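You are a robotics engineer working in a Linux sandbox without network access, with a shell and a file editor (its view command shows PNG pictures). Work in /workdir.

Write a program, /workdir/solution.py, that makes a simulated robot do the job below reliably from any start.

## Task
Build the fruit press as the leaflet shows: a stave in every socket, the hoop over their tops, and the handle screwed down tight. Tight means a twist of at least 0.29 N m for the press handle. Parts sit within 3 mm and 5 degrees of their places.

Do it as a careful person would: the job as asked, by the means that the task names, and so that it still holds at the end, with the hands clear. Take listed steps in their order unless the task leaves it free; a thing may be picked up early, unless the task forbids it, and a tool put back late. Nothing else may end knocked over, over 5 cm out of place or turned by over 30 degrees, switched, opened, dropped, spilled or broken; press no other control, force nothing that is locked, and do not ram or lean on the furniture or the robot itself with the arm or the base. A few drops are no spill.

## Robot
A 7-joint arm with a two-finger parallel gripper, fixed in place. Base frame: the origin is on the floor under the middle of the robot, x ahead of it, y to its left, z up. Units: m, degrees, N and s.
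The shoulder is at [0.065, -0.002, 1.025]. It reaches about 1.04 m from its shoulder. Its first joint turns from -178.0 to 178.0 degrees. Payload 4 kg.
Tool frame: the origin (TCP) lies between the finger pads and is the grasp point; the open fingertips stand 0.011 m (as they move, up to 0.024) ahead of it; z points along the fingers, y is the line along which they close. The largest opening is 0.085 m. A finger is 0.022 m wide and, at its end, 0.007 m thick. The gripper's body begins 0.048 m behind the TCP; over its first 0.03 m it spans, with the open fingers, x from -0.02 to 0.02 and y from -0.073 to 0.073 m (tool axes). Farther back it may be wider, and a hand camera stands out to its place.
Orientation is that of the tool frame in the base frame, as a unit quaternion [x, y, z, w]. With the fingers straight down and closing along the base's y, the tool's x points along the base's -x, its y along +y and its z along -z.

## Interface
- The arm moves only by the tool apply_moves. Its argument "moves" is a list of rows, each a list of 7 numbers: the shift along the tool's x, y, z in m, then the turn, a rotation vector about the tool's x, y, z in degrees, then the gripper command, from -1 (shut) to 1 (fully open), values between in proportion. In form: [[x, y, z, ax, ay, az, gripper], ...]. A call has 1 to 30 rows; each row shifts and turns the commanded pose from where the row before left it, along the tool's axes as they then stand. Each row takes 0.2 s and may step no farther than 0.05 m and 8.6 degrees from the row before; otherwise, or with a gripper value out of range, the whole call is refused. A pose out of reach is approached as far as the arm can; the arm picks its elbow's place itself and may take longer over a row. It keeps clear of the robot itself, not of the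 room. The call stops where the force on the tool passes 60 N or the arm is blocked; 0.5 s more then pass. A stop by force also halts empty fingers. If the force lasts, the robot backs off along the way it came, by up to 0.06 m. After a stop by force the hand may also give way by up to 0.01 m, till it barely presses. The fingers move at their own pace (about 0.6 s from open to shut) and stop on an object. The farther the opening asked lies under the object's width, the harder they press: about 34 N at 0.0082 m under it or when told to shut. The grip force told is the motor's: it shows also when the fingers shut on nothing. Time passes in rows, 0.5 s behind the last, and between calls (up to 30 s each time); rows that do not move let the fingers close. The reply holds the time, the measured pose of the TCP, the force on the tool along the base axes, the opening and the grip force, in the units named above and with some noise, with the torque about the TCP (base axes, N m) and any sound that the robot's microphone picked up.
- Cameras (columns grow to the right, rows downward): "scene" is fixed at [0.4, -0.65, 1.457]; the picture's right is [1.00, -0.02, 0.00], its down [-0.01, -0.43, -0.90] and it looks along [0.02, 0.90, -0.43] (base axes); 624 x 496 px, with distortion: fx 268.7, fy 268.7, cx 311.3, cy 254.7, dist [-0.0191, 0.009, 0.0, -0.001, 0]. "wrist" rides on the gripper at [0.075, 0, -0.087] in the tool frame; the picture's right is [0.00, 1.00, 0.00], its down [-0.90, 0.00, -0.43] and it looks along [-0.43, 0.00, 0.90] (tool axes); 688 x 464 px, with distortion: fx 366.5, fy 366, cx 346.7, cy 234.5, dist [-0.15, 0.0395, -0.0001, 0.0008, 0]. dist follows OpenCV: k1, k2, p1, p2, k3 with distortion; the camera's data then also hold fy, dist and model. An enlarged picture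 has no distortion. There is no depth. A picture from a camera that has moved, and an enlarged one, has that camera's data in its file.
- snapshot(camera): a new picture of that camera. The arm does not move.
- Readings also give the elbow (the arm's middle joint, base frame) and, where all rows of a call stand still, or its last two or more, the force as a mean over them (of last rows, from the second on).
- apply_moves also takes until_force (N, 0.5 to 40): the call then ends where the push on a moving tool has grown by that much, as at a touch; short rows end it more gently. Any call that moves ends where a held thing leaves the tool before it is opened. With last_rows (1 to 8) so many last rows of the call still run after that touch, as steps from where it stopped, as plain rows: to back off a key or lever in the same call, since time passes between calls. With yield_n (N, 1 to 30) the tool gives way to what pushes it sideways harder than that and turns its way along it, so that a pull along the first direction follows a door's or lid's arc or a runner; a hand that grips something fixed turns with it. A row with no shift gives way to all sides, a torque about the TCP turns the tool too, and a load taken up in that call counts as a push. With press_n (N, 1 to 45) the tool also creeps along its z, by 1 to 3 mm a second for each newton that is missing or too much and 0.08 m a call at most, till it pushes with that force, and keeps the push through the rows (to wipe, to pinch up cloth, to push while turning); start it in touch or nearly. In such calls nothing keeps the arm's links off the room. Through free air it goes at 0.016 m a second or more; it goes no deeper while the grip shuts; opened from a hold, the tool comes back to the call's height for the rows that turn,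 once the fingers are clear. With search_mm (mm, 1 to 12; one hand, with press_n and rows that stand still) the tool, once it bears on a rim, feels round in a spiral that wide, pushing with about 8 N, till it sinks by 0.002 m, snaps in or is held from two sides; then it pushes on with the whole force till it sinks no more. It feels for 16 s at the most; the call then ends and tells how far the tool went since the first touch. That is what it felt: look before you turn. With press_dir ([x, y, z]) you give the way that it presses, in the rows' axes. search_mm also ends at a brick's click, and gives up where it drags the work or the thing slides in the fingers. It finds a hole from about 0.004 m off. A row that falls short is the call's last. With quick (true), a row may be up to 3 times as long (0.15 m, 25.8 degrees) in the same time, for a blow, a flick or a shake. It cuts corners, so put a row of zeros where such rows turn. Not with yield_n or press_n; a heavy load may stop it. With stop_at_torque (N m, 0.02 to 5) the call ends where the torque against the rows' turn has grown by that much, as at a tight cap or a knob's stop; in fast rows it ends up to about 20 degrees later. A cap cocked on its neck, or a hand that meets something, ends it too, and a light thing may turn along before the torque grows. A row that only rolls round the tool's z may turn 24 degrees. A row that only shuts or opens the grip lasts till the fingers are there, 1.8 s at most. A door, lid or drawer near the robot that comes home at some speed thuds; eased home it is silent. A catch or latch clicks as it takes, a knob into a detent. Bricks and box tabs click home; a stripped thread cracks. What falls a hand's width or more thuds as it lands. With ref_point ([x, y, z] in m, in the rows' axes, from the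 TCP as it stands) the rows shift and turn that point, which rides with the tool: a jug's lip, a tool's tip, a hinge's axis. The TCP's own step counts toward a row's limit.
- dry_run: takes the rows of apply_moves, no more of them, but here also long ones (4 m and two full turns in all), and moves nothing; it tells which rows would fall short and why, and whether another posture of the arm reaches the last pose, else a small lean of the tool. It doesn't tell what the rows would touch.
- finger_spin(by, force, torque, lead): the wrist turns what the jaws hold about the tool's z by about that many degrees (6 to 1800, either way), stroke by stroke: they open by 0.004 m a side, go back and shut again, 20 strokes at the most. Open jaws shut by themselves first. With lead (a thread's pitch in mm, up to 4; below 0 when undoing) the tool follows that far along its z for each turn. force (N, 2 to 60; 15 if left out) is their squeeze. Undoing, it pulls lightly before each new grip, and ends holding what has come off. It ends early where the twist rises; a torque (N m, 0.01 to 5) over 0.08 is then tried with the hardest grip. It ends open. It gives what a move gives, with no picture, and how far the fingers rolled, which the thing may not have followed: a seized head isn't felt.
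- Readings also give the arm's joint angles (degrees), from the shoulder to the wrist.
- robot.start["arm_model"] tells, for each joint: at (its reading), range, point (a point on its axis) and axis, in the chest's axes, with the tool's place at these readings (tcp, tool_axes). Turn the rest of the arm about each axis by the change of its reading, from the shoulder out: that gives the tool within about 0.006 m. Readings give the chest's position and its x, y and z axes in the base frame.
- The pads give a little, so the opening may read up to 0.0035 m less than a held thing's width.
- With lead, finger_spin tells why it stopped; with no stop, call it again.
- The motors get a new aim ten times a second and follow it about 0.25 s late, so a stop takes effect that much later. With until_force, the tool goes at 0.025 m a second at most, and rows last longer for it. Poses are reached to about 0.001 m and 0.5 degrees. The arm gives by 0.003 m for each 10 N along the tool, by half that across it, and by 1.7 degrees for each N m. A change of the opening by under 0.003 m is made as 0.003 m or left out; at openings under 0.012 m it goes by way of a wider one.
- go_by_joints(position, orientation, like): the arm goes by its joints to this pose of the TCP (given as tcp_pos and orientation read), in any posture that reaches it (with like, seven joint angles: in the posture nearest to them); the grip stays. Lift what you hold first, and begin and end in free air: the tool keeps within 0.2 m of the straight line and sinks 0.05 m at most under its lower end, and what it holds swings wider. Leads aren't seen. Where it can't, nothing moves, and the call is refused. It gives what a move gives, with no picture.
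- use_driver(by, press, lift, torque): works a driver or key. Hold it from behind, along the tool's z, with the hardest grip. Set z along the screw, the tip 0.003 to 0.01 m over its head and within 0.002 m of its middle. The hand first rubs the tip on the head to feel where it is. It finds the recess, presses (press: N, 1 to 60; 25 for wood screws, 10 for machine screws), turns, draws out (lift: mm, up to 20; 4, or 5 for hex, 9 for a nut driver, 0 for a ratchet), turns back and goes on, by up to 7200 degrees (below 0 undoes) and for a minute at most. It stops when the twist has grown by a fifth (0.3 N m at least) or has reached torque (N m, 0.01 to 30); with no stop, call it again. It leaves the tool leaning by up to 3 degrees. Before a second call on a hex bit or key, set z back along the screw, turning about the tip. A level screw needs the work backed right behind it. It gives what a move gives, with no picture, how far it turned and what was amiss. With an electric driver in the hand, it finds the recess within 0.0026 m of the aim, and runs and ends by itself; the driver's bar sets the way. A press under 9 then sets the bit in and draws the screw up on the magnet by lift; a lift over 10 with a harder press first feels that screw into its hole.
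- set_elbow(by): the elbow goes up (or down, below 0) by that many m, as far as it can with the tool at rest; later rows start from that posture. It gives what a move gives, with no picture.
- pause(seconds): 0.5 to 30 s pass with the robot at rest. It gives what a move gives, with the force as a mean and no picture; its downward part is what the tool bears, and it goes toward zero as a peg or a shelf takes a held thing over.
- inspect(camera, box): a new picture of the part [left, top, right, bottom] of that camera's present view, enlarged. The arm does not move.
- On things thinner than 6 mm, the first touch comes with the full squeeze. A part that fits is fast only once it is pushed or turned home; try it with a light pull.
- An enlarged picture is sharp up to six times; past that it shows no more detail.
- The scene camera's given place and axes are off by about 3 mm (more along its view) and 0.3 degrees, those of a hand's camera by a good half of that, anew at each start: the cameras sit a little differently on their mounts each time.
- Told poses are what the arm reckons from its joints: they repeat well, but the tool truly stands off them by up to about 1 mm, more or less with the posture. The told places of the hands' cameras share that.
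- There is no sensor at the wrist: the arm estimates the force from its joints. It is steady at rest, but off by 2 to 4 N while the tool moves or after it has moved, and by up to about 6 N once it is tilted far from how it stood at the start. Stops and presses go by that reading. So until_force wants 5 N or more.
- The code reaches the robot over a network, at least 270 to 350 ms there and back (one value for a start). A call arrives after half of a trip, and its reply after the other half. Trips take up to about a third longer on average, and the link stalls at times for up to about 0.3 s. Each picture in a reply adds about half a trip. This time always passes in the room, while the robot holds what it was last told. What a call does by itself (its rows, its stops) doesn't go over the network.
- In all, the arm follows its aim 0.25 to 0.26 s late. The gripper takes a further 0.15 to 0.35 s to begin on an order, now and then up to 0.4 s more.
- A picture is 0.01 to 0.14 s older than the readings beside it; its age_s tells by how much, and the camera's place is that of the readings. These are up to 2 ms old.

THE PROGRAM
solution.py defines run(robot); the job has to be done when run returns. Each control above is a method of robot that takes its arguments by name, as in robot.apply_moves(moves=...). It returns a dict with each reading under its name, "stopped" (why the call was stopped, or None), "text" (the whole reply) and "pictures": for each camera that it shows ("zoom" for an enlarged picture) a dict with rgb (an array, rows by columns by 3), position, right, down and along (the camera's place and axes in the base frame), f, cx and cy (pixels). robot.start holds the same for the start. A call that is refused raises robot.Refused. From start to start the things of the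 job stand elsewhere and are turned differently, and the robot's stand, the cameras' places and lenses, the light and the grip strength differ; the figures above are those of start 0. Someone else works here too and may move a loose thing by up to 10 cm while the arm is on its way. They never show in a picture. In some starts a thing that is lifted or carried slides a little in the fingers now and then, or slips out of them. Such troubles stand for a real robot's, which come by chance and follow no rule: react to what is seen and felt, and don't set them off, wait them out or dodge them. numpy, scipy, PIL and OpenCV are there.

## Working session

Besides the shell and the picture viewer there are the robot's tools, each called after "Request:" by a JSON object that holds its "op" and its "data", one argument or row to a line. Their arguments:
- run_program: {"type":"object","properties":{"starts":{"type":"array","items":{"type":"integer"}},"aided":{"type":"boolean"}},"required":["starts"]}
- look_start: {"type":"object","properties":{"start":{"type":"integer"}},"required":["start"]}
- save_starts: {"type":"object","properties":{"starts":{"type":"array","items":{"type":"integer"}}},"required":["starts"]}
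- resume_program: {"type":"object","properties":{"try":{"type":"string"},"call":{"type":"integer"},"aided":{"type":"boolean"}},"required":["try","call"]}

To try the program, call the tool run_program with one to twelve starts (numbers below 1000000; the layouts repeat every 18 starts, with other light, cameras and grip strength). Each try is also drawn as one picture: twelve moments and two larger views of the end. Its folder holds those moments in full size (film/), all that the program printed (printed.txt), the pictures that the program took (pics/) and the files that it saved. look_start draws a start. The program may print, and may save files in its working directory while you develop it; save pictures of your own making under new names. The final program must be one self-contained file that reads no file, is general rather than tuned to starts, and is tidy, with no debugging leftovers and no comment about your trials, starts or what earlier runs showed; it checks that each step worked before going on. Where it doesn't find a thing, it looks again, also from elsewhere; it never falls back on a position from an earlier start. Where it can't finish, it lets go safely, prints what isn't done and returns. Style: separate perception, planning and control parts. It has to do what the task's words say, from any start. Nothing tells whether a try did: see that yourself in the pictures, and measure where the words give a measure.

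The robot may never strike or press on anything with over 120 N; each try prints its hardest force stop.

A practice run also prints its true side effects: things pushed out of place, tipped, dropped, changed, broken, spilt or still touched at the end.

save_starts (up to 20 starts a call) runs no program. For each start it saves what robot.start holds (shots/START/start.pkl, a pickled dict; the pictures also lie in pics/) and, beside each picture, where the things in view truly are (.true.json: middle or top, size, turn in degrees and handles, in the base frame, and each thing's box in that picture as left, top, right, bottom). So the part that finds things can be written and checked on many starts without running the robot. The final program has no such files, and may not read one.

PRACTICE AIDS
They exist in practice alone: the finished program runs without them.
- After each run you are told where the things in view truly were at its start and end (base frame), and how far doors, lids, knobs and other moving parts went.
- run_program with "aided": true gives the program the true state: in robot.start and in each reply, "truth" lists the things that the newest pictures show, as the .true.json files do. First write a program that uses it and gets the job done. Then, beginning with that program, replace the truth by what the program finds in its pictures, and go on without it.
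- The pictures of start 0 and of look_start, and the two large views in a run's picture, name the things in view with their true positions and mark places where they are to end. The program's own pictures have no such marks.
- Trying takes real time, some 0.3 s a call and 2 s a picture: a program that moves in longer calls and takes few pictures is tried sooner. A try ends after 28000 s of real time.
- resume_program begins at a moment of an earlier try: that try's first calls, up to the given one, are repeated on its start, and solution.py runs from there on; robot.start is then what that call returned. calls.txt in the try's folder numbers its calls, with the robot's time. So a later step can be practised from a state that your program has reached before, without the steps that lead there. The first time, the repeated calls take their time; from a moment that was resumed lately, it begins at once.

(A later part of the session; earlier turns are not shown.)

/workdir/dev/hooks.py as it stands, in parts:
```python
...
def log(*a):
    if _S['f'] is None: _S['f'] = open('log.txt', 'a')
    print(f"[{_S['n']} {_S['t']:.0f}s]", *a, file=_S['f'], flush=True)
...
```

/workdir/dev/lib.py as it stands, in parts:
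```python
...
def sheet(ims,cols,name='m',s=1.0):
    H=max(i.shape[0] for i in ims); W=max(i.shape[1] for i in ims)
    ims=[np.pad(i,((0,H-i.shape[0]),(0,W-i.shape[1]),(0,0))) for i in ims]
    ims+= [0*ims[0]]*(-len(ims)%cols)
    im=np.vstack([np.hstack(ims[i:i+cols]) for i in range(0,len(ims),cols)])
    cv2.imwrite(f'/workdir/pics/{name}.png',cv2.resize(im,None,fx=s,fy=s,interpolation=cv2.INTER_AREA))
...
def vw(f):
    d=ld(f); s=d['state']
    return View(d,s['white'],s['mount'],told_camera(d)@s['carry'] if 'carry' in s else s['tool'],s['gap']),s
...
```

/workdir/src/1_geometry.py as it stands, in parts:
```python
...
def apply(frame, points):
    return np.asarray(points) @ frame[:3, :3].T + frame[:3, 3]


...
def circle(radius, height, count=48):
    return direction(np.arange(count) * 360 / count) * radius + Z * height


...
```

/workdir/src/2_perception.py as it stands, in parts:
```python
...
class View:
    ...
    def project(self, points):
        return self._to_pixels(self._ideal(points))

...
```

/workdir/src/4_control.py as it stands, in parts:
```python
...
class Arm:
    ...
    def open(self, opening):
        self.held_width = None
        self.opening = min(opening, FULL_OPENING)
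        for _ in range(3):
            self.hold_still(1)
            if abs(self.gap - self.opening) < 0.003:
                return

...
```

Request:
{"op": "run_program", "data": {
  "starts": [0,1,2,3,5,6,7,8,9,10,11,12]
}}

```text
start 0: the program ran to its end; ended at 289 s after 148 calls; force stops 0; side effects: fp stave6 is still touched; picture: runs/019_start0/film.png
truly, at the start (base frame, m): fruit press pan middle [0.612, 0.333, 0.843], turned 48.0 degrees; pressing plate middle [0.769, 0.22, 0.755], turned -46.0 degrees; pressing block middle [0.586, 0.124, 0.758], turned 15.0 degrees; pressing block middle [0.646, 0.038, 0.758], turned 32.0 degrees; pressing block middle [0.684, 0.168, 0.758], turned 115.0 degrees; thrust collar middle [0.378, 0.278, 0.746], turned -49.0 degrees; oak stave middle [0.418, 0.396, 0.746], turned -48.0 degrees; oak stave middle [0.331, 0.376, 0.746], turned -43.0 degrees; oak stave middle [0.282, 0.477, 0.746], turned -50.0 degrees; oak stave middle [0.216, 0.479, 0.746], turned -41.0 degrees; oak stave middle [0.214, 0.55, 0.746], turned -39.0 degrees; oak stave middle [0.168, 0.69, 0.746], turned -57.0 degrees; oak stave middle [0.507, 0.541, 0.746], turned -27.0 degrees; oak stave middle [0.422, 0.556, 0.746], turned -48.0 degrees; oak stave middle [0.399, 0.606, 0.746], turned -49.0 degrees; oak stave middle [0.352, 0.62, 0.746], turned -44.0 degrees
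truly, at the end (base frame, m): fruit press pan middle [0.612, 0.333, 0.843], turned 48.0 degrees; pressing plate middle [0.603, 0.341, 0.795], turned 57.0 degrees; pressing block middle [0.603, 0.341, 0.864], turned 4.0 degrees; pressing block middle [0.603, 0.341, 0.9], turned 35.0 degrees; pressing block middle [0.603, 0.341, 0.828], turned 134.0 degrees; thrust collar middle [0.378, 0.278, 0.746], turned -49.0 degrees; oak stave middle [0.418, 0.396, 0.746], turned -48.0 degrees; oak stave middle [0.331, 0.376, 0.746], turned -43.0 degrees; oak stave middle [0.282, 0.477, 0.746], turned -50.0 degrees; oak stave middle [0.216, 0.479, 0.746], turned -41.0 degrees; oak stave middle [0.214, 0.55, 0.746], turned -39.0 degrees; oak stave middle [0.168, 0.69, 0.746], turned -57.0 degrees; oak stave middle [0.501, 0.493, 0.842], turned 75.0 degrees; oak stave middle [0.422, 0.556, 0.746], turned -48.0 degrees; oak stave middle [0.399, 0.606, 0.746], turned -49.0 degrees; oak stave middle [0.352, 0.62, 0.746], turned -44.0 degrees
GAVE UP Setback('no pose within reach is clear')
real 341 built 4

start 1: the program ran to its end; ended at 1131 s after 500 calls; force stops 0; side effects: fp handle is still touched; picture: runs/019_start1/film.png
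truly, at the start (base frame, m): fruit press pan middle [0.525, 0.324, 0.843], turned -47.0 degrees; pressing plate middle [0.704, 0.23, 0.755], turned -53.0 degrees; pressing block middle [0.623, 0.079, 0.758], turned 71.0 degrees; pressing block middle [0.602, 0.171, 0.758], turned 115.0 degrees; pressing block middle [0.763, -0.1, 0.758], turned 70.0 degrees; thrust collar middle [0.564, 0.026, 0.746], turned -23.0 degrees; oak stave middle [0.306, 0.345, 0.746], turned -45.0 degrees; oak stave middle [0.293, 0.407, 0.746], turned -31.0 degrees; oak stave middle [0.243, 0.449, 0.746], turned -54.0 degrees; oak stave middle [0.186, 0.475, 0.746], turned -48.0 degrees; oak stave middle [0.153, 0.511, 0.746], turned -45.0 degrees; oak stave middle [0.134, 0.66, 0.746], turned -40.0 degrees; oak stave middle [0.458, 0.501, 0.746], turned -61.0 degrees; oak stave middle [0.408, 0.539, 0.746], turned -38.0 degrees; oak stave middle [0.369, 0.571, 0.746], turned -44.0 degrees; oak stave middle [0.364, 0.647, 0.746], turned -40.0 degrees
truly, at the end (base frame, m): fruit press pan middle [0.525, 0.324, 0.843], turned -47.0 degrees; pressing plate middle [0.534, 0.331, 0.795], turned -11.0 degrees; pressing block middle [0.534, 0.332, 0.9], turned 159.0 degrees; thrust collar middle [0.534, 0.332, 0.924], turned 16.0 degrees; oak stave middle [0.47, 0.335, 0.842], turned -92.0 degrees; oak stave middle [0.568, 0.386, 0.842], turned 148.0 degrees; oak stave middle [0.532, 0.268, 0.842], turned 178.0 degrees; oak stave middle [0.5, 0.278, 0.842], turned 148.0 degrees; oak stave middle [0.477, 0.302, 0.842], turned 118.0 degrees; oak stave middle [0.588, 0.298, 0.842], turned -122.0 degrees; oak stave middle [0.598, 0.33, 0.842], turned 88.0 degrees; oak stave middle [0.591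, 0.362, 0.842], turned 118.0 degrees; oak stave middle [0.504, 0.389, 0.842], turned 28.0 degrees; oak stave middle [0.564, 0.275, 0.842], turned 28.0 degrees; basket hoop middle [0.534, 0.332, 0.898], turned -157.0 degrees; press handle middle [0.534, 0.33, 0.979], turned -55.0 degrees
GAVE UP Setback('the handle did not go home')
real 1214 built 18

start 2: the program ran to its end; ended at 218 s after 96 calls; force stops 0; side effects: fp block2 is still touched; picture: runs/019_start2/film.png
truly, at the start (base frame, m): fruit press pan middle [0.581, 0.014, 0.843], turned -88.0 degrees; pressing plate middle [0.495, -0.181, 0.755], turned 37.0 degrees; pressing block middle [0.505, -0.378, 0.758], turned 158.0 degrees; pressing block middle [0.398, -0.355, 0.758], turned -87.0 degrees; pressing block middle [0.365, -0.242, 0.758], turned -136.0 degrees; thrust collar middle [0.467, -0.286, 0.746], turned -100.0 degrees; oak stave middle [0.424, 0.181, 0.746], turned -86.0 degrees; oak stave middle [0.439, 0.235, 0.746], turned -82.0 degrees; oak stave middle [0.404, 0.301, 0.746], turned -90.0 degrees; oak stave middle [0.448, 0.354, 0.746], turned -93.0 degrees; oak stave middle [0.435, 0.402, 0.746], turned -95.0 degrees; oak stave middle [0.523, 0.523, 0.746], turned -100.0 degrees; oak stave middle [0.612, 0.167, 0.746], turned -89.0 degrees; oak stave middle [0.582, 0.228, 0.746], turned -83.0 degrees; oak stave middle [0.582, 0.276, 0.746], turned -92.0 degrees; oak stave middle [0.653, 0.326, 0.746], turned -84.0 degrees
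truly, at the end (base frame, m): fruit press pan middle [0.581, 0.014, 0.843], turned -88.0 degrees; pressing plate middle [0.593, 0.016, 0.795], turned 93.0 degrees; pressing block middle [0.593, 0.014, 0.828], turned -171.0 degrees; pressing block middle [0.398, -0.355, 0.758], turned -87.0 degrees; pressing block middle [0.592, 0.014, 0.986], turned -89.0 degrees; thrust collar middle [0.467, -0.286, 0.746], turned -100.0 degrees; oak stave middle [0.424, 0.181, 0.746], turned -86.0 degrees; oak stave middle [0.439, 0.235, 0.746], turned -82.0 degrees; oak stave middle [0.404, 0.301, 0.746], turned -90.0 degrees; oak stave middle [0.448, 0.354, 0.746], turned -93.0 degrees; oak stave middle [0.435, 0.402, 0.746], turned -95.0 degrees; oak stave middle [0.523, 0.523, 0.746], turned -100.0 degrees; oak stave middle [0.612, 0.167, 0.746], turned -89.0 degrees; oak stave middle [0.582, 0.228, 0.746], turned -83.0 degrees; oak stave middle [0.582, 0.276, 0.746], turned -92.0 degrees; oak stave middle [0.653, 0.326, 0.746], turned -84.0 degrees
GAVE UP Setback('the block did not go home')
real 275 built 2

start 3: the program ran to its end; ended at 505 s after 229 calls; force stops 0; side effects: fp stave2 is still touched; picture: runs/019_start3/film.png
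truly, at the start (base frame, m): fruit press pan middle [0.631, 0.01, 0.843], turned -88.0 degrees; pressing plate middle [0.585, -0.183, 0.755], turned 95.0 degrees; pressing block middle [0.468, -0.395, 0.758], turned 59.0 degrees; pressing block middle [0.43, -0.149, 0.758], turned 144.0 degrees; pressing block middle [0.438, -0.234, 0.758], turned 143.0 degrees; thrust collar middle [0.435, -0.317, 0.746], turned 12.0 degrees; oak stave middle [0.49, 0.174, 0.746], turned -117.0 degrees; oak stave middle [0.475, 0.238, 0.746], turned -90.0 degrees; oak stave middle [0.493, 0.287, 0.746], turned -88.0 degrees; oak stave middle [0.483, 0.343, 0.746], turned -82.0 degrees; oak stave middle [0.478, 0.403, 0.746], turned -87.0 degrees; oak stave middle [0.464, 0.474, 0.746], turned -94.0 degrees; oak stave middle [0.687, 0.163, 0.746], turned -74.0 degrees; oak stave middle [0.639, 0.243, 0.746], turned -96.0 degrees; oak stave middle [0.64, 0.295, 0.746], turned -98.0 degrees; oak stave middle [0.638, 0.344, 0.746], turned -92.0 degrees
truly, at the end (base frame, m): fruit press pan middle [0.631, 0.01, 0.843], turned -88.0 degrees; pressing plate middle [0.643, 0.01, 0.795], turned 112.0 degrees; pressing block middle [0.643, 0.011, 0.9], turned 98.0 degrees; pressing block middle [0.643, 0.01, 0.864], turned 101.0 degrees; pressing block middle [0.643, 0.01, 0.828], turned 149.0 degrees; thrust collar middle [0.435, -0.317, 0.746], turned 12.0 degrees; oak stave middle [0.661, -0.051, 0.842], turned -163.0 degrees; oak stave middle [0.705, -0.004, 0.842], turned 77.0 degrees; oak stave middle [0.493, 0.287, 0.786], turned -89.0 degrees; oak stave middle [0.483, 0.343, 0.746], turned -82.0 degrees; oak stave middle [0.478, 0.403, 0.746], turned -87.0 degrees; oak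 stave middle [0.464, 0.474, 0.746], turned -94.0 degrees; oak stave middle [0.687, 0.163, 0.746], turned -74.0 degrees; oak stave middle [0.69, -0.034, 0.842], turned 47.0 degrees; oak stave middle [0.64, 0.295, 0.746], turned -98.0 degrees; oak stave middle [0.638, 0.344, 0.746], turned -92.0 degrees
GAVE UP Setback('no clear way was found')
real 549 built 9

start 5: the program ran to its end; ended at 291 s after 132 calls; force stops 0; side effects: fp stave7 is still touched; picture: runs/019_start5/film.png
truly, at the start (base frame, m): fruit press pan middle [0.634, -0.198, 0.843], turned 90.0 degrees; pressing plate middle [0.729, -0.426, 0.755], turned -92.0 degrees; pressing block middle [0.544, -0.418, 0.758], turned -91.0 degrees; pressing block middle [0.522, -0.682, 0.758], turned -143.0 degrees; pressing block middle [0.6, -0.563, 0.758], turned 176.0 degrees; thrust collar middle [0.583, -0.502, 0.746], turned 94.0 degrees; oak stave middle [0.53, -0.062, 0.746], turned -98.0 degrees; oak stave middle [0.522, -0.001, 0.746], turned -89.0 degrees; oak stave middle [0.51, 0.041, 0.746], turned -89.0 degrees; oak stave middle [0.494, 0.091, 0.746], turned -83.0 degrees; oak stave middle [0.522, 0.153, 0.746], turned -94.0 degrees; oak stave middle [0.617, 0.267, 0.746], turned -114.0 degrees; oak stave middle [0.707, -0.068, 0.746], turned -86.0 degrees; oak stave middle [0.721, -0.023, 0.746], turned -93.0 degrees; oak stave middle [0.678, 0.045, 0.746], turned -83.0 degrees; oak stave middle [0.696, 0.09, 0.746], turned -89.0 degrees
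truly, at the end (base frame, m): fruit press pan middle [0.634, -0.198, 0.843], turned 90.0 degrees; pressing plate middle [0.623, -0.198, 0.795], turned -62.0 degrees; pressing block middle [0.623, -0.198, 0.828], turned -77.0 degrees; pressing block middle [0.623, -0.198, 0.9], turned -30.0 degrees; pressing block middle [0.623, -0.198, 0.864], turned -129.0 degrees; thrust collar middle [0.583, -0.502, 0.746], turned 94.0 degrees; oak stave middle [0.606, -0.26, 0.842], turned 165.0 degrees; oak stave middle [0.522, -0.001, 0.746], turned -89.0 degrees; oak stave middle [0.51, 0.041, 0.746], turned -89.0 degrees; oak stave middle [0.494, 0.091, 0.746], turned -83.0 degrees; oak stave middle [0.522, 0.153, 0.746], turned -94.0 degrees; oak stave middle [0.617, 0.267, 0.746], turned -114.0 degrees; oak stave middle [0.707, -0.068, 0.746], turned -86.0 degrees; oak stave middle [0.721, -0.022, 0.786], turned -93.0 degrees; oak stave middle [0.678, 0.045, 0.746], turned -83.0 degrees; oak stave middle [0.696, 0.09, 0.746], turned -89.0 degrees
GAVE UP Setback('no clear way was found')
real 357 built 5

start 6: the program ran to its end; ended at 367 s after 163 calls; force stops 0; side effects: fp stave1 is still touched; picture: runs/019_start6/film.png
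truly, at the start (base frame, m): fruit press pan middle [0.641, 0.139, 0.843], turned -92.0 degrees; pressing plate middle [0.688, -0.072, 0.755], turned -177.0 degrees; pressing block middle [0.558, -0.08, 0.758], turned 72.0 degrees; pressing block middle [0.436, 0.206, 0.758], turned -102.0 degrees; pressing block middle [0.501, -0.248, 0.758], turned 116.0 degrees; thrust collar middle [0.483, -0.158, 0.746], turned 56.0 degrees; oak stave middle [0.486, 0.275, 0.746], turned -82.0 degrees; oak stave middle [0.479, 0.343, 0.746], turned -84.0 degrees; oak stave middle [0.443, 0.397, 0.746], turned -91.0 degrees; oak stave middle [0.454, 0.444, 0.746], turned -86.0 degrees; oak stave middle [0.45, 0.503, 0.746], turned -87.0 degrees; oak stave middle [0.488, 0.563, 0.746], turned -100.0 degrees; oak stave middle [0.678, 0.293, 0.746], turned -94.0 degrees; oak stave middle [0.697, 0.343, 0.746], turned -84.0 degrees; oak stave middle [0.64, 0.391, 0.746], turned -91.0 degrees; oak stave middle [0.611, 0.438, 0.746], turned -87.0 degrees
truly, at the end (base frame, m): fruit press pan middle [0.641, 0.139, 0.843], turned -92.0 degrees; pressing plate middle [0.653, 0.139, 0.795], turned 113.0 degrees; pressing block middle [0.654, 0.138, 0.864], turned 115.0 degrees; pressing block middle [0.653, 0.139, 0.828], turned -73.0 degrees; pressing block middle [0.654, 0.138, 0.9], turned 151.0 degrees; thrust collar middle [0.483, -0.158, 0.746], turned 56.0 degrees; oak stave middle [0.697, 0.092, 0.842], turned 43.0 degrees; oak stave middle [0.479, 0.342, 0.785], turned -84.0 degrees; oak stave middle [0.443, 0.397, 0.746], turned -91.0 degrees; oak stave middle [0.454, 0.444, 0.746], turned -86.0 degrees; oak stave middle [0.45, 0.503, 0.746], turned -87.0 degrees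; oak stave middle [0.488, 0.563, 0.746], turned -100.0 degrees; oak stave middle [0.678, 0.293, 0.746], turned -94.0 degrees; oak stave middle [0.697, 0.343, 0.746], turned -84.0 degrees; oak stave middle [0.64, 0.391, 0.746], turned -91.0 degrees; oak stave middle [0.611, 0.438, 0.746], turned -87.0 degrees
GAVE UP Setback('no clear way was found')
real 436 built 6

start 7: the program ran to its end; ended at 987 s after 461 calls; force stops 0; side effects: none; picture: runs/019_start7/film.png
truly, at the start (base frame, m): fruit press pan middle [0.637, -0.049, 0.843], turned -89.0 degrees; pressing plate middle [0.603, -0.302, 0.755], turned -52.0 degrees; pressing block middle [0.436, -0.431, 0.758], turned -41.0 degrees; pressing block middle [0.444, -0.348, 0.758], turned -69.0 degrees; pressing block middle [0.407, -0.151, 0.758], turned 110.0 degrees; thrust collar middle [0.555, -0.194, 0.746], turned 170.0 degrees; oak stave middle [0.47, 0.092, 0.746], turned -98.0 degrees; oak stave middle [0.464, 0.146, 0.746], turned -87.0 degrees; oak stave middle [0.466, 0.191, 0.746], turned -87.0 degrees; oak stave middle [0.453, 0.234, 0.746], turned -92.0 degrees; oak stave middle [0.467, 0.283, 0.746], turned -96.0 degrees; oak stave middle [0.495, 0.348, 0.746], turned -98.0 degrees; oak stave middle [0.678, 0.082, 0.746], turned -91.0 degrees; oak stave middle [0.679, 0.132, 0.746], turned -92.0 degrees; oak stave middle [0.632, 0.191, 0.746], turned -101.0 degrees; oak stave middle [0.614, 0.247, 0.746], turned -94.0 degrees
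truly, at the end (base frame, m): fruit press pan middle [0.637, -0.049, 0.843], turned -89.0 degrees; pressing plate middle [0.649, -0.049, 0.795], turned -20.0 degrees; pressing block middle [0.649, -0.05, 0.9], turned 8.0 degrees; pressing block middle [0.649, -0.05, 0.864], turned -16.0 degrees; pressing block middle [0.649, -0.049, 0.828], turned 157.0 degrees; thrust collar middle [0.555, -0.194, 0.746], turned 170.0 degrees; oak stave middle [0.604, -0.095, 0.842], turned 135.0 degrees; oak stave middle [0.603, -0.004, 0.842], turned -134.0 degrees; oak stave middle [0.587, -0.033, 0.842], turned 76.0 degrees; oak stave middle [0.588, -0.066, 0.842], turned 106.0 degrees; oak stave middle [0.633, -0.111, 0.842], turned 166.0 degrees; oak stave middle [0.694, -0.003, 0.842], turned 136.0 degrees; oak stave middle [0.678, 0.082, 0.746], turned -91.0 degrees; oak stave middle [0.666, -0.111, 0.842], turned -164.0 degrees; oak stave middle [0.695, -0.094, 0.842], turned -134.0 degrees; oak stave middle [0.711, -0.032, 0.842], turned -74.0 degrees
GAVE UP Setback('no clear way was found')
real 1050 built 15

start 8: the program ran to its end; ended at 378 s after 168 calls; force stops 0; side effects: fp stave0 is still touched; picture: runs/019_start8/film.png
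truly, at the start (base frame, m): fruit press pan middle [0.656, 0.158, 0.843], turned -44.0 degrees; pressing plate middle [0.872, 0.072, 0.755], turned -15.0 degrees; pressing block middle [0.746, -0.135, 0.758], turned -152.0 degrees; pressing block middle [0.855, -0.12, 0.758], turned 79.0 degrees; pressing block middle [0.788, -0.049, 0.758], turned 82.0 degrees; thrust collar middle [0.674, -0.04, 0.746], turned -15.0 degrees; oak stave middle [0.504, 0.2, 0.746], turned -41.0 degrees; oak stave middle [0.418, 0.203, 0.746], turned -44.0 degrees; oak stave middle [0.415, 0.272, 0.746], turned -47.0 degrees; oak stave middle [0.389, 0.308, 0.746], turned -44.0 degrees; oak stave middle [0.329, 0.316, 0.746], turned -36.0 degrees; oak stave middle [0.281, 0.381, 0.746], turned -53.0 degrees; oak stave middle [0.634, 0.334, 0.746], turned -55.0 degrees; oak stave middle [0.551, 0.325, 0.746], turned -49.0 degrees; oak stave middle [0.53, 0.387, 0.746], turned -51.0 degrees; oak stave middle [0.488, 0.414, 0.746], turned -41.0 degrees
truly, at the end (base frame, m): fruit press pan middle [0.656, 0.158, 0.843], turned -44.0 degrees; pressing plate middle [0.666, 0.167, 0.795], turned 17.0 degrees; pressing block middle [0.665, 0.167, 0.864], turned -106.0 degrees; pressing block middle [0.664, 0.167, 0.9], turned 157.0 degrees; pressing block middle [0.666, 0.167, 0.828], turned 127.0 degrees; thrust collar middle [0.674, -0.04, 0.746], turned -15.0 degrees; oak stave middle [0.497, 0.168, 0.843], turned 45.0 degrees; oak stave middle [0.418, 0.203, 0.746], turned -44.0 degrees; oak stave middle [0.415, 0.272, 0.746], turned -47.0 degrees; oak stave middle [0.389, 0.308, 0.746], turned -44.0 degrees; oak stave middle [0.329, 0.316, 0.746], turned -36.0 degrees; oak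 stave middle [0.281, 0.381, 0.746], turned -53.0 degrees; oak stave middle [0.634, 0.334, 0.746], turned -55.0 degrees; oak stave middle [0.72, 0.135, 0.842], turned 60.0 degrees; oak stave middle [0.53, 0.387, 0.746], turned -51.0 degrees; oak stave middle [0.488, 0.414, 0.746], turned -41.0 degrees
GAVE UP Setback('no pose within reach is clear')
real 435 built 5

start 9: the program ran to its end; ended at 100 s after 118 calls; force stops 0; side effects: none; picture: runs/019_start9/film.png
truly, at the start (base frame, m): fruit press pan middle [0.488, 0.324, 0.843], turned -52.0 degrees; pressing plate middle [0.675, 0.221, 0.755], turned -40.0 degrees; pressing block middle [0.51, 0.111, 0.758], turned 17.0 degrees; pressing block middle [0.652, 0.064, 0.758], turned -32.0 degrees; pressing block middle [0.727, 0.008, 0.758], turned 32.0 degrees; thrust collar middle [0.719, 0.103, 0.746], turned -96.0 degrees; oak stave middle [0.261, 0.323, 0.746], turned -42.0 degrees; oak stave middle [0.232, 0.362, 0.746], turned -40.0 degrees; oak stave middle [0.194, 0.403, 0.746], turned -42.0 degrees; oak stave middle [0.171, 0.445, 0.746], turned -42.0 degrees; oak stave middle [0.112, 0.465, 0.746], turned -46.0 degrees; oak stave middle [0.065, 0.515, 0.746], turned -73.0 degrees; oak stave middle [0.385, 0.437, 0.746], turned -36.0 degrees; oak stave middle [0.398, 0.532, 0.746], turned -40.0 degrees; oak stave middle [0.323, 0.533, 0.746], turned -50.0 degrees; oak stave middle [0.28, 0.571, 0.746], turned -46.0 degrees
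truly, at the end (base frame, m): fruit press pan middle [0.488, 0.324, 0.843], turned -52.0 degrees; pressing plate middle [0.675, 0.221, 0.755], turned -40.0 degrees; pressing block middle [0.51, 0.111, 0.758], turned 17.0 degrees; pressing block middle [0.652, 0.064, 0.758], turned -32.0 degrees; pressing block middle [0.727, 0.008, 0.758], turned 32.0 degrees; thrust collar middle [0.719, 0.103, 0.746], turned -96.0 degrees; oak stave middle [0.261, 0.323, 0.746], turned -42.0 degrees; oak stave middle [0.232, 0.362, 0.746], turned -40.0 degrees; oak stave middle [0.194, 0.403, 0.746], turned -42.0 degrees; oak stave middle [0.171, 0.445, 0.746], turned -42.0 degrees; oak stave middle [0.112, 0.465, 0.746], turned -46.0 degrees; oak stave middle [0.065, 0.515, 0.746], turned -73.0 degrees; oak stave middle [0.385, 0.437, 0.746], turned -36.0 degrees; oak stave middle [0.398, 0.532, 0.746], turned -40.0 degrees; oak stave middle [0.323, 0.533, 0.746], turned -50.0 degrees; oak stave middle [0.28, 0.571, 0.746], turned -46.0 degrees
GAVE UP Setback('no clear way was found')
real 94 built 0

start 10: the program ran to its end; ended at 96 s after 49 calls; force stops 0; side effects: fp plate is still touched; picture: runs/019_start10/film.png
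truly, at the start (base frame, m): fruit press pan middle [0.571, 0.038, 0.843], turned -96.0 degrees; pressing plate middle [0.628, -0.175, 0.755], turned 155.0 degrees; pressing block middle [0.503, -0.131, 0.758], turned -84.0 degrees; pressing block middle [0.428, -0.333, 0.758], turned 148.0 degrees; pressing block middle [0.373, -0.166, 0.758], turned -86.0 degrees; thrust collar middle [0.385, -0.077, 0.746], turned 40.0 degrees; oak stave middle [0.414, 0.184, 0.746], turned -96.0 degrees; oak stave middle [0.438, 0.237, 0.746], turned -90.0 degrees; oak stave middle [0.398, 0.286, 0.746], turned -91.0 degrees; oak stave middle [0.448, 0.341, 0.746], turned -78.0 degrees; oak stave middle [0.423, 0.397, 0.746], turned -87.0 degrees; oak stave middle [0.542, 0.521, 0.746], turned -76.0 degrees; oak stave middle [0.592, 0.195, 0.746], turned -89.0 degrees; oak stave middle [0.581, 0.252, 0.746], turned -90.0 degrees; oak stave middle [0.609, 0.294, 0.746], turned -88.0 degrees; oak stave middle [0.602, 0.34, 0.746], turned -88.0 degrees
truly, at the end (base frame, m): fruit press pan middle [0.571, 0.038, 0.843], turned -96.0 degrees; pressing plate middle [0.538, 0.208, 0.989], turned 177.0 degrees; pressing block middle [0.503, -0.131, 0.758], turned -84.0 degrees; pressing block middle [0.428, -0.333, 0.758], turned 148.0 degrees; pressing block middle [0.373, -0.166, 0.758], turned -86.0 degrees; thrust collar middle [0.385, -0.077, 0.746], turned 40.0 degrees; oak stave middle [0.414, 0.184, 0.746], turned -96.0 degrees; oak stave middle [0.438, 0.237, 0.746], turned -90.0 degrees; oak stave middle [0.398, 0.286, 0.746], turned -91.0 degrees; oak stave middle [0.448, 0.341, 0.746], turned -78.0 degrees; oak stave middle [0.423, 0.397, 0.746], turned -87.0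 degrees; oak stave middle [0.542, 0.521, 0.746], turned -76.0 degrees; oak stave middle [0.592, 0.195, 0.746], turned -89.0 degrees; oak stave middle [0.581, 0.252, 0.746], turned -90.0 degrees; oak stave middle [0.609, 0.294, 0.746], turned -88.0 degrees; oak stave middle [0.602, 0.34, 0.746], turned -88.0 degrees
GAVE UP Setback('no pose within reach is clear')
real 106 built 0

start 11: the program ran to its end; ended at 370 s after 167 calls; force stops 0; side effects: fp stave0 is still touched; picture: runs/019_start11/film.png
truly, at the start (base frame, m): fruit press pan middle [0.418, 0.487, 0.843], turned -46.0 degrees; pressing plate middle [0.562, 0.333, 0.755], turned -168.0 degrees; pressing block middle [0.445, 0.259, 0.758], turned -87.0 degrees; pressing block middle [0.345, 0.33, 0.758], turned 151.0 degrees; pressing block middle [0.669, 0.033, 0.758], turned -90.0 degrees; thrust collar middle [0.508, 0.222, 0.746], turned 41.0 degrees; oak stave middle [0.215, 0.487, 0.746], turned -53.0 degrees; oak stave middle [0.175, 0.514, 0.746], turned -45.0 degrees; oak stave middle [0.127, 0.536, 0.746], turned -35.0 degrees; oak stave middle [0.101, 0.599, 0.746], turned -49.0 degrees; oak stave middle [0.045, 0.618, 0.746], turned -43.0 degrees; oak stave middle [0.0, 0.686, 0.746], turned -82.0 degrees; oak stave middle [0.36, 0.632, 0.746], turned -47.0 degrees; oak stave middle [0.332, 0.668, 0.746], turned -41.0 degrees; oak stave middle [0.283, 0.688, 0.746], turned -46.0 degrees; oak stave middle [0.226, 0.711, 0.746], turned -42.0 degrees
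truly, at the end (base frame, m): fruit press pan middle [0.418, 0.487, 0.843], turned -46.0 degrees; pressing plate middle [0.427, 0.496, 0.795], turned -158.0 degrees; pressing block middle [0.426, 0.496, 0.828], turned -115.0 degrees; pressing block middle [0.427, 0.496, 0.864], turned 128.0 degrees; pressing block middle [0.426, 0.495, 0.9], turned -37.0 degrees; thrust collar middle [0.508, 0.222, 0.746], turned 41.0 degrees; oak stave middle [0.418, 0.306, 0.843], turned -150.0 degrees; oak stave middle [0.175, 0.514, 0.746], turned -45.0 degrees; oak stave middle [0.127, 0.536, 0.746], turned -35.0 degrees; oak stave middle [0.101, 0.599, 0.746], turned -49.0 degrees; oak stave middle [0.045, 0.618, 0.746], turned -43.0 degrees; oak stave middle [0.0, 0.686, 0.746], turned -82.0 degrees; oak stave middle [0.36, 0.632, 0.746], turned -47.0 degrees; oak stave middle [0.332, 0.668, 0.746], turned -41.0 degrees; oak stave middle [0.482, 0.463, 0.842], turned 59.0 degrees; oak stave middle [0.491, 0.494, 0.842], turned 89.0 degrees
GAVE UP Setback('no pose within reach is clear')
real 412 built 6

start 12: the program ran to its end; ended at 281 s after 131 calls; force stops 0; side effects: fp stave8 is still touched; picture: runs/019_start12/film.png
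truly, at the start (base frame, m): fruit press pan middle [0.507, 0.442, 0.843], turned -45.0 degrees; pressing plate middle [0.715, 0.373, 0.755], turned -56.0 degrees; pressing block middle [0.401, 0.236, 0.758], turned 165.0 degrees; pressing block middle [0.674, 0.141, 0.758], turned 126.0 degrees; pressing block middle [0.794, 0.004, 0.758], turned -33.0 degrees; thrust collar middle [0.549, 0.226, 0.746], turned 37.0 degrees; oak stave middle [0.301, 0.432, 0.746], turned -52.0 degrees; oak stave middle [0.277, 0.481, 0.746], turned -46.0 degrees; oak stave middle [0.245, 0.515, 0.746], turned -51.0 degrees; oak stave middle [0.199, 0.544, 0.746], turned -50.0 degrees; oak stave middle [0.145, 0.563, 0.746], turned -46.0 degrees; oak stave middle [0.117, 0.599, 0.746], turned -51.0 degrees; oak stave middle [0.426, 0.556, 0.746], turned -50.0 degrees; oak stave middle [0.39, 0.594, 0.746], turned -43.0 degrees; oak stave middle [0.351, 0.638, 0.746], turned -45.0 degrees; oak stave middle [0.314, 0.675, 0.746], turned -43.0 degrees
truly, at the end (base frame, m): fruit press pan middle [0.507, 0.442, 0.843], turned -45.0 degrees; pressing plate middle [0.516, 0.45, 0.795], turned -39.0 degrees; pressing block middle [0.516, 0.45, 0.828], turned 137.0 degrees; pressing block middle [0.516, 0.45, 0.864], turned 128.0 degrees; pressing block middle [0.515, 0.451, 0.9], turned 58.0 degrees; thrust collar middle [0.549, 0.226, 0.746], turned 37.0 degrees; oak stave middle [0.301, 0.432, 0.746], turned -52.0 degrees; oak stave middle [0.277, 0.481, 0.746], turned -46.0 degrees; oak stave middle [0.245, 0.515, 0.746], turned -51.0 degrees; oak stave middle [0.199, 0.544, 0.746], turned -50.0 degrees; oak stave middle [0.145, 0.563, 0.746], turned -46.0 degrees; oak stave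 middle [0.117, 0.599, 0.746], turned -51.0 degrees; oak stave middle [0.426, 0.556, 0.746], turned -50.0 degrees; oak stave middle [0.571, 0.418, 0.842], turned 60.0 degrees; oak stave middle [0.451, 0.281, 0.843], turned 44.0 degrees; oak stave middle [0.314, 0.675, 0.746], turned -43.0 degrees
GAVE UP Setback('no pose within reach is clear')
real 304 built 5
```

```bash
cd /workdir; cat > dev/sb.sh <<'EOF'
#!/bin/bash
cd /workdir; for d in $(ls -dv runs/$1_*); do echo "== $d splits $(grep -c split $d/log.txt) $(grep END $d/log.txt | sed 's/END wall//' | cut -c1-40)"; grep -E "SETBACK|left the tool|heard|sound|thud|crack|blocked|short|rivals" $d/log.txt | cut -c1-150 | uniq -f2 -c | sed 's/^ *//;s/SETBACK //' ; done
EOF
chmod +x dev/sb.sh; dev/sb.sh 019
```

```text
== runs/019_start0 splits 0 [148 289s]  16:56:49 cpu 14.926879249
4 [44 84s] thread_on the plate did not go home
1 [110 207s] thread_on the block did not go home
5 [148 289s] set_stave no pose within reach is clear
== runs/019_start1 splits 8 [492 1131s]  17:11:20 cpu 51.02399931
1 [44 90s] thread_on the plate did not go home
1 [67 144s] thread_on the block did not go home
1 [397 912s]   rivals [] 0.04
1 [400 923s] set_stave the stave does not lie as it did
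5 [476 1103s] start_handle the handle did not go home
== runs/019_start2 splits 0 [96 218s]  16:55:57 cpu 9.341051807
7 [58 124s] thread_on the block did not go home
== runs/019_start3 splits 1 [228 505s]  17:00:17 cpu 41.289602918
1 [75 164s]   rivals [] -0.0009998137507997579
1 [77 167s] thread_on the block does not lie as it did
5 [228 505s] set_stave no clear way was found
== runs/019_start5 splits 0 [132 291s]  16:56:51 cpu 27.852747465
3 [70 146s] thread_on the block did not go home
5 [132 291s] set_stave no clear way was found
== runs/019_start6 splits 2 [161 367s]  16:58:37 cpu 36.058452319
1 [45 96s] thread_on the plate did not go home
1 [148 337s] set_stave the stave did not go home
5 [161 367s] set_stave no clear way was found
== runs/019_start7 splits 17 [444 987s]  17:08:23 cpu 56.631514987
3 [72 153s] thread_on the block did not go home
1 [210 467s]    ! go_by_joints stopped: the held thing left the tool; the commanded pose is now the measured one
1 [210 467s] set_stave the part slipped out of the fingers
1 [245 542s]    ! apply_moves stopped in row 2: the held thing left the tool; the commanded pose is now the measured one
1 [245 542s] set_stave the part slipped out of the fingers
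1 [355 785s] set_stave the stave did not go home
5 [444 987s] set_stave no clear way was found
== runs/019_start8 splits 4 [164 378s]  16:58:09 cpu 22.065957462
1 [44 86s] thread_on the plate did not go home
4 [67 142s] thread_on the block did not go home
5 [164 378s] set_stave no pose within reach is clear
== runs/019_start9 splits 80 [38 95s]  16:52:27 cpu 5.837937201
5 [22 40s] survey no clear way was found
== runs/019_start10 splits 0 [49 96s]  16:53:09 cpu 6.070730391
1 [44 90s] thread_on the plate did not go home
4 [49 96s] thread_on no pose within reach is clear
== runs/019_start11 splits 0 [167 370s]  16:57:59 cpu 23.161858335
1 [53 112s]    ! go_by_joints stopped: the held thing left the tool; the commanded pose is now the measured one
1 [53 112s] thread_on the part slipped out of the fingers
5 [167 370s] set_stave no pose within reach is clear
== runs/019_start12 splits 0 [131 281s]  16:56:25 cpu 17.060353388
5 [131 281s] set_stave no pose within reach is clear
```

```bash
cd /workdir; for s in 0 2 10; do echo == $s; grep -v -E "MARK|loose|view|wood" runs/019_start$s/log.txt | sed 's/apply_moves stopped in//' | cut -c1-120 | sed -n '2,38p'; done | head -100; sed -n '41,46p' runs/019_start0/trace.txt | cut -c1-220
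```

```text
== 0
[17 25s] mount [ 1.34 -0.95  0.53 -0.01 -0.01 -0.02] pan [603.5 341.8 741.9] yaw 138.3 lean 0.0 leaflet [670.  538.  741
[27 46s] take plate [770. 222. 757.] tilt 50 q [ 26.  54.   0.  93. -57. -23.  37.] cost 2.2
[30 54s]   seen [-1.29 -0.27  0.  ] -0.0 0.92
[35 70s] bring plate q [ 12.  34.   0.  88. -61.  53. 104.] cost 1.0
[36 70s]   hold [-0.11 -0.67  0.34] [0.36 0.06 0.44] 0.92
[36 70s]   pan [0. 0. 0.] 0.0 0.0 0
[39 74s]   pan [-0.38 -0.58 -0.  ] 0.02 0.99 317
[41 78s] bring plate q [ 12.  34.   0.  88. -61.  53. 104.] cost 0.7
[42 78s]   hold [0.22 0.04 0.1 ] [ 0.03 -0.01  0.05] 0.91
[42 78s]   pan [0. 0. 0.] 0.0 0.0 0
[43 82s]    !  row 12: touch
[43 82s]   down [ -0.2  -0.5 165.8] yaw -0.0 lean 0.0 [-1.5 -1.5  1.4]
[44 84s] SETBACK thread_on the plate did not go home
[45 85s] bring plate q [ 12.  34.   0.  88. -61.  53. 104.] cost 0.4
[46 85s]   hold [1.09 0.04 1.48] [-0.22 -3.85 -0.3 ] 0.92
[46 85s]   pan [0. 0. 0.] 0.0 0.0 0
[49 89s]   pan [-0.32 -0.74 -0.  ] 0.0 0.99 320
[51 93s] bring plate q [  8.  42.   0.  75. -59.  70. 110.] cost 0.3
[52 93s]   hold [0.29 0.14 0.29] [-0.14 -0.44 -0.2 ] 0.91
[52 93s]   pan [0. 0. 0.] 0.0 0.0 0
[53 97s]    !  row 12: touch
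[53 97s]   down [ -0.4  -0.  166.2] yaw -0.1 lean 0.6 [-0.4 -3.7  3.1]
[54 98s] SETBACK thread_on the plate did not go home
[55 99s] bring plate q [  8.  43.   0.  75. -59.  71. 111.] cost 0.0
[56 99s]   hold [-0.15  0.15 -0.02] [-0.01  0.22 -0.01] 0.87
[56 99s]   pan [0. 0. 0.] 0.0 0.0 0
[59 103s]   pan [-0.28 -0.61 -0.  ] 0.01 1.0 322
[61 107s] bring plate q [  8.  43.   0.  75. -59.  71. 110.] cost 0.2
[62 107s]   hold [0.26 0.17 0.13] [ 0.04 -0.16  0.03] 0.93
[62 107s]   pan [0. 0. 0.] 0.0 0.0 0
[63 112s]    !  row 15: touch
[63 112s]   down [  1.1   0.1 151. ] yaw -0.1 lean 0.1 [-0.3 -3.2 -0.1]
[64 113s] SETBACK thread_on the plate did not go home
[65 114s] bring plate q [  8.  43.   0.  75. -59.  70. 111.] cost 0.0
[66 114s]   hold [-0.04  0.04 -0.01] [ 0.05 -0.22  0.03] 0.93
[66 114s]   pan [0. 0. 0.] 0.0 0.0 0
[69 118s]   pan [-0.34 -0.43 -0.  ] 0.03 1.0 323
== 2
[17 30s] mount [ 0.52 -0.35 -0.93  0.08  0.09  0.02] pan [591.6  14.8 737.4] yaw 2.5 lean 0.0 leaflet [748.9  49.8 737.4
[27 52s] take plate [ 495. -181.  752.] tilt 50 q [  -5.   68.    0.   56.   26.   99. -151.] cost 2.2
[30 61s]   seen [-1.25 -0.34  0.  ] 0.0 0.98
[35 72s] bring plate q [  27.   44.    0.   70.   45.   91. -123.] cost 0.8
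[36 72s]   hold [-1.13  0.12  0.07] [0.1 0.2 0.1] 0.92
[36 72s]   pan [0. 0. 0.] 0.0 0.0 0
[39 76s]   pan [ 0.31 -1.55 -0.  ] -0.03 0.99 320
[41 80s] bring plate q [  27.   44.    0.   70.   45.   91. -122.] cost 0.7
[42 80s]   hold [-1.81 -0.    0.97] [-0.04  1.97 -0.07] 0.9
[42 80s]   pan [0. 0. 0.] 0.0 0.0 0
[44 91s]   down [-0.3  0.3  0.2] yaw -0.3 lean 0.1 [-1.1  1.5  2.8]
[46 94s] take block [ 504. -379.  755.] tilt 50 q [ -16.   59.    0.   74.   51.   72. -131.] cost 1.7
[50 103s]   seen [0.77 0.28 0.  ] -0.0 1.0
[55 115s] bring block q [  26.   47.    0.   63.   43.   97. -124.] cost 0.9
[56 115s]   hold [-1.21 -0.07 -0.2 ] [0.04 1.33 0.05] 0.93
[56 115s]   pan [-0.1  -1.86  0.  ] -0.12 1.0 92
[57 121s]    !  row 24: touch
[57 121s]   down [-0.1  0.4 70.1] yaw -0.1 lean 0.3 [0.3 0.5 1.7]
[58 124s] SETBACK thread_on the block did not go home
[59 125s] bring block q [  25.   47.    0.   63.   42.   96. -124.] cost 1.0
[60 125s]   hold [-0.01 -0.02  0.09] [0.04 0.47 0.05] 0.95
[60 125s]   pan [ 0.23 -1.8  -0.  ] -0.08 1.0 98
[61 131s]    !  row 24: touch
[61 131s]   down [-0.3  0.3 70.1] yaw -0.1 lean 0.1 [ 1.3  0.  -0.9]
[62 134s] SETBACK thread_on the block did not go home
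[63 135s] bring block q [  25.   46.    0.   63.   41.   96. -123.] cost 1.1
[64 135s]   hold [ 0.06  0.02 -0.05] [0.08 0.66 0.09] 0.95
[64 135s]   pan [ 0.07 -1.9  -0.  ] -0.09 0.99 103
[66 145s]   down [-0.5 -0.1 -0.3] yaw -0.0 lean 0.2 [0.1 0.5 3.6]
[68 148s] take block [ 362. -244.  755.] tilt 30 q [ -17.   37.    0.  108.   33.   55. -142.] cost 1.6
[72 155s]   seen [2.23 1.16 0.  ] 0.0 1.0
[77 168s] bring block q [  18.   37.    0.   69.   29.   84. -113.] cost 1.7
[78 168s]   hold [-0.21 -0.04  0.02] [-0.04 -0.61 -0.03] 0.92
[78 168s]   pan [ 0.15 -0.91 -0.  ] -0.01 0.99 160
[79 174s]    !  row 24: touch
[79 174s]   down [-0.3 -0.  34.1] yaw 0.0 lean 0.2 [0.2 0.6 1.3]
[80 176s] SETBACK thread_on the block did not go home
== 10
[17 28s] mount [ 1.06 -0.55 -0.32  0.05  0.04  0.  ] pan [583.4  38.2 739.9] yaw -5.8 lean 0.0 leaflet [721.8  92.5 739.
[27 53s] take plate [ 630. -174.  755.] tilt 50 q [   6.   66.    0.   61.   47.   81. -130.] cost 1.9
[30 63s]   seen [-1.22 -0.    0.  ] -0.0 0.99
[35 73s] bring plate q [  27.   49.    0.   59.   41.  102. -125.] cost 0.6
[36 73s]   hold [ 0.82 -0.31  0.95] [0.06 0.   0.08] 0.95
[36 73s]   pan [0. 0. 0.] 0.0 0.0 0
[39 77s]   pan [ 0.41 -0.67 -0.  ] -0.01 0.99 316
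[41 82s] bring plate q [  27.   49.    0.   58.   41.  102. -125.] cost 0.4
[42 82s]   hold [-0.56 -0.02 -0.18] [-0.01  0.01 -0.  ] 0.94
[42 82s]   pan [0. 0. 0.] 0.0 0.0 0
[43 87s]    !  row 21: touch
[43 87s]   down [  0.    0.4 114. ] yaw -0.2 lean 0.0 [-2.6 -2.  -3.8]
[44 90s] SETBACK thread_on the plate did not go home
[45 92s] bring plate q [  27.   49.    0.   59.   41.  102. -125.] cost 0.3
[46 92s]   hold [-0.33 -0.14 -0.02] [0.04 3.31 0.05] 0.92
[46 92s]   pan [0. 0. 0.] 0.0 0.0 0
[49 96s]   pan [ 0.39 -0.71 -0.  ] 0.01 0.98 314
[49 96s] SETBACK thread_on no pose within reach is clear
[49 96s] SETBACK thread_on no pose within reach is clear
[49 96s] SETBACK thread_on no pose within reach is clear
[49 96s] SETBACK thread_on no pose within reach is clear
[49 96s] GAVE UP Traceback (most recent call last):
  File "solution.py", line 1878, in run
41 78.5 go_by_joints {} -> [0.6019, 0.3321, 1.0076] [-0.5, -2.2, 0.0] [-0.13, 0.05, 0.0] 0.0396 34.0 [10.4, 34.0, -1.9, 87.9, -60.0, 52.0, 103.1]
42 78.5 snapshot {'camera': 'wrist'} ->
43 82.2 apply_moves {'moves': (30, [-95.2, -1.4, 79.8, 0.0, 0.0, -0.1], -1.0), 'until_force': 8} -> [0.6016, 0.3323, 0.9869] [-1.5, -1.5, 1.4] [-0.17, 0.08, -0.15] 0.038 28.9 [9.5, 35.7, -3.2, 89.6, -61.7, 50.0, 106.8]
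44 83.6 apply_moves {'moves': (3, [16.2, 0.2, -13.7, 0.0, 0.0, 0.0], -1.0)} -> [0.6019, 0.3314, 1.0081] [-1.7, -2.3, -1.2] [0.0, -0.02, -0.29] 0.038 29.0 [9.7, 34.0, -2.6, 88.1, -60.0, 51.8, 103.6]
45 84.8 go_by_joints {} -> [0.602, 0.3317, 1.008] [-1.1, -1.6, -0.8] [-0.07, -0.08, -0.22] 0.038 29.1 [9.7, 34.0, -2.7, 88.1, -60.0, 51.8, 103.6]
46 84.8 snapshot {'camera': 'wrist'} ->
```

```bash
cd /workdir; for s in 0 1 2 3 5 6 7 8 10 11 12; do echo "== $s $(grep mount runs/019_start$s/log.txt | cut -c10-85)"; grep -B2 "did not go home" runs/019_start$s/log.txt | grep -E "down|SETB" | paste - - | sed 's/SETBACK.*the//;s/did not go home//;s/yaw.*lean//' | cut -c1-120 | grep -v "^\[[0-9 s]*\]  [a-z]" ; done; cat > dev/t.py <<'EOF'
exec(open('/workdir/dev/lib.py').read())
ims=[]
for s,n in ((2,39),(0,39)):
    v,st=vw(f'runs/019_start{s}/{n:04d}.pkl'); im=v.picture['rgb'][...,::-1].copy(); k=4
    im=cv2.resize(im,None,fx=k,fy=k,interpolation=cv2.INTER_CUBIC)
    for z in (0.04,0.1,0.14,0.154,0.176,0.19,0.207):
        u=(v.project(apply(st['pan'],Z*z))+0.5)*k-0.5; cv2.circle(im,(int(u[0]),int(u[1])),2,(0,255,0),-1); cv2.putText(im,str(int(z*1000)),(int(u[0])+50,int(u[1])),0,0.5,(0,255,255),1)
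    c=(v.project(apply(st['pan'],Z*0.15))*k).astype(int); ims.append(im[max(c[1]-380,0):c[1]+330,c[0]-200:c[0]+200])
sheet(ims,2)
EOF
python3 dev/t.py
```

```text
== 0 mount [ 1.34 -0.95  0.53 -0.01 -0.01 -0.02] pan [603.5 341.8 741.9] yaw 138.
[43 82s]   down [ -0.2  -0.5 165.8]  0.0 [-1.5 -1.5  1.4]	[44 84s]  plate 
[53 97s]   down [ -0.4  -0.  166.2]  0.6 [-0.4 -3.7  3.1]	[54 98s]  plate 
[63 112s]   down [  1.1   0.1 151. ]  0.1 [-0.3 -3.2 -0.1]	[64 113s]  plate 
[73 126s]   down [  0.7  -0.3 165.1]  0.2 [ 0.8 -3.2  0.7]	[74 127s]  plate 
[109 205s]   down [ 0.1 -0.6 33.1]  0.2 [-1.6 -1.5  0.9]	[110 207s]  block 
== 1 mount [-0.11  0.05  0.59  0.16  0.03  0.01] pan [533.9 331.  740.8] yaw 42.8
[43 89s]   down [ -0.1   0.6 166.3]  0.1 [-0.4  1.7  2.9]	[44 90s]  plate 
[66 142s]   down [ 0.4  0.  69.9]  0.3 [-0.5  2.4  3.5]	[67 144s]  block 
[475 1101s]   down [-0.3 -0.1 18.1]  0.2 [-0.8 -0.1 -0.5]	[476 1103s]  handle 
[479 1108s]   down [-0.2 -0.3 17.8]  0.2 [-0.2  1.  -0.7]	[480 1110s]  handle 
[483 1115s]   down [-0.1 -0.  18.1]  0.2 [ 0.  -0.9 -0.5]	[484 1116s]  handle 
[487 1122s]   down [ 0.3 -0.3 18.1]  0.2 [-0.5  0.9 -0.3]	[488 1124s]  handle 
[491 1129s]   down [-0.2  0.1 18.1]  0.2 [-1.1 -0.2 -1.4]	[492 1131s]  handle 
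== 2 mount [ 0.52 -0.35 -0.93  0.08  0.09  0.02] pan [591.6  14.8 737.4] yaw 2.5 
[57 121s]   down [-0.1  0.4 70.1]  0.3 [0.3 0.5 1.7]	[58 124s]  block 
[61 131s]   down [-0.3  0.3 70.1]  0.1 [ 1.3  0.  -0.9]	[62 134s]  block 
[79 174s]   down [-0.3 -0.  34.1]  0.2 [0.2 0.6 1.3]	[80 176s]  block 
[83 184s]   down [ 0.   0.1 34. ]  0.2 [-0.9  2.   1.1]	[84 187s]  block 
[87 194s]   down [ 0.  -0.3 34. ]  0.0 [-0.1  2.2  1.7]	[88 197s]  block 
[91 204s]   down [-0.2 -0.2 34. ]  0.1 [ 0.5  2.4 -1. ]	[92 207s]  block 
[95 215s]   down [-0.3  0.1 33.6]  0.3 [ 0.3  0.1 -1.4]	[96 218s]  block 
== 3 mount [ 0.54  0.88  0.28 -0.12  0.03  0.  ] pan [643.5  10.8 739.1] yaw 1.8 
== 5 mount [ 1.17  0.49 -0.2  -0.11  0.12  0.03] pan [ 623.8 -197.3  739.3] yaw -
[69 144s]   down [-0.4 -0.2 99.7]  0.3 [1.1 0.3 2.7]	[70 146s]  block 
[73 150s]   down [  0.2  -0.4 100.4]  0.0 [-0.6  0.3  3.9]	[74 152s]  block 
[77 159s]   down [ 0.3 -0.3 34.2]  0.2 [-2.  -1.   1.2]	[78 162s]  block 
== 6 mount [ 0.23  0.5   0.02 -0.01 -0.01 -0.  ] pan [653.8 138.2 739.6] yaw -1.5
[44 93s]   down [ 0.2 -0.4 99.6]  0.2 [ 0.9 -0.5 -1.7]	[45 96s]  plate 
[147 336s]   down [ 0.8 -0.7 18.1]  0.3 [ 1.3 -2.2  3. ]	[148 337s]  stave 
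== 7 mount [ 3.21 -1.05 -0.86 -0.01  0.1   0.  ] pan [650.  -49.6 739.7] yaw 0.6 
[71 150s]   down [-0.  -0.2 33.6]  0.2 [-1.3  0.2  0.8]	[72 153s]  block 
[75 160s]   down [-0.  -0.4 33.8]  0.2 [-0.9  1.1  0.4]	[76 163s]  block 
[79 171s]   down [-0.1 -0.5 33.3]  0.2 [-0.6  0.7 -0.3]	[80 173s]  block 
[354 783s]   down [-0.  -1.1 15.1]  0.3 [-0.5  0.8  0.8]	[355 785s]  stave 
== 8 mount [1.98 0.78 2.03 0.13 0.1  0.03] pan [665.4 165.9 741.3] yaw 45.5 lean 
[43 83s]   down [-0.5 -0.1 99.3]  0.2 [ 1.6  0.5 -1.7]	[44 86s]  plate 
[66 139s]   down [-0.7  0.2 68.8]  0.2 [0.4 1.2 0.2]	[67 142s]  block 
[70 149s]   down [-0.8  0.6 68.9]  0.1 [ 2.8  2.2 -1.2]	[71 152s]  block 
[74 159s]   down [-0.6  0.3 69.1]  0.1 [1.1 0.4 0.7]	[75 162s]  block 
[78 169s]   down [-0.6  0.4 68.9]  0.1 [ 1.9  1.2 -0.1]	[79 172s]  block 
== 10 mount [ 1.06 -0.55 -0.32  0.05  0.04  0.  ] pan [583.4  38.2 739.9] yaw -5.8
[43 87s]   down [  0.    0.4 114. ]  0.0 [-2.6 -2.  -3.8]	[44 90s]  plate 
== 11 mount [-0.64 -1.56  0.9   0.03 -0.08 -0.01] pan [427.7 494.7 741.5] yaw 44.2
== 12 mount [-0.27  1.1   0.89 -0.1  -0.06 -0.02] pan [515.4 450.1 740.2] yaw 45.3
```

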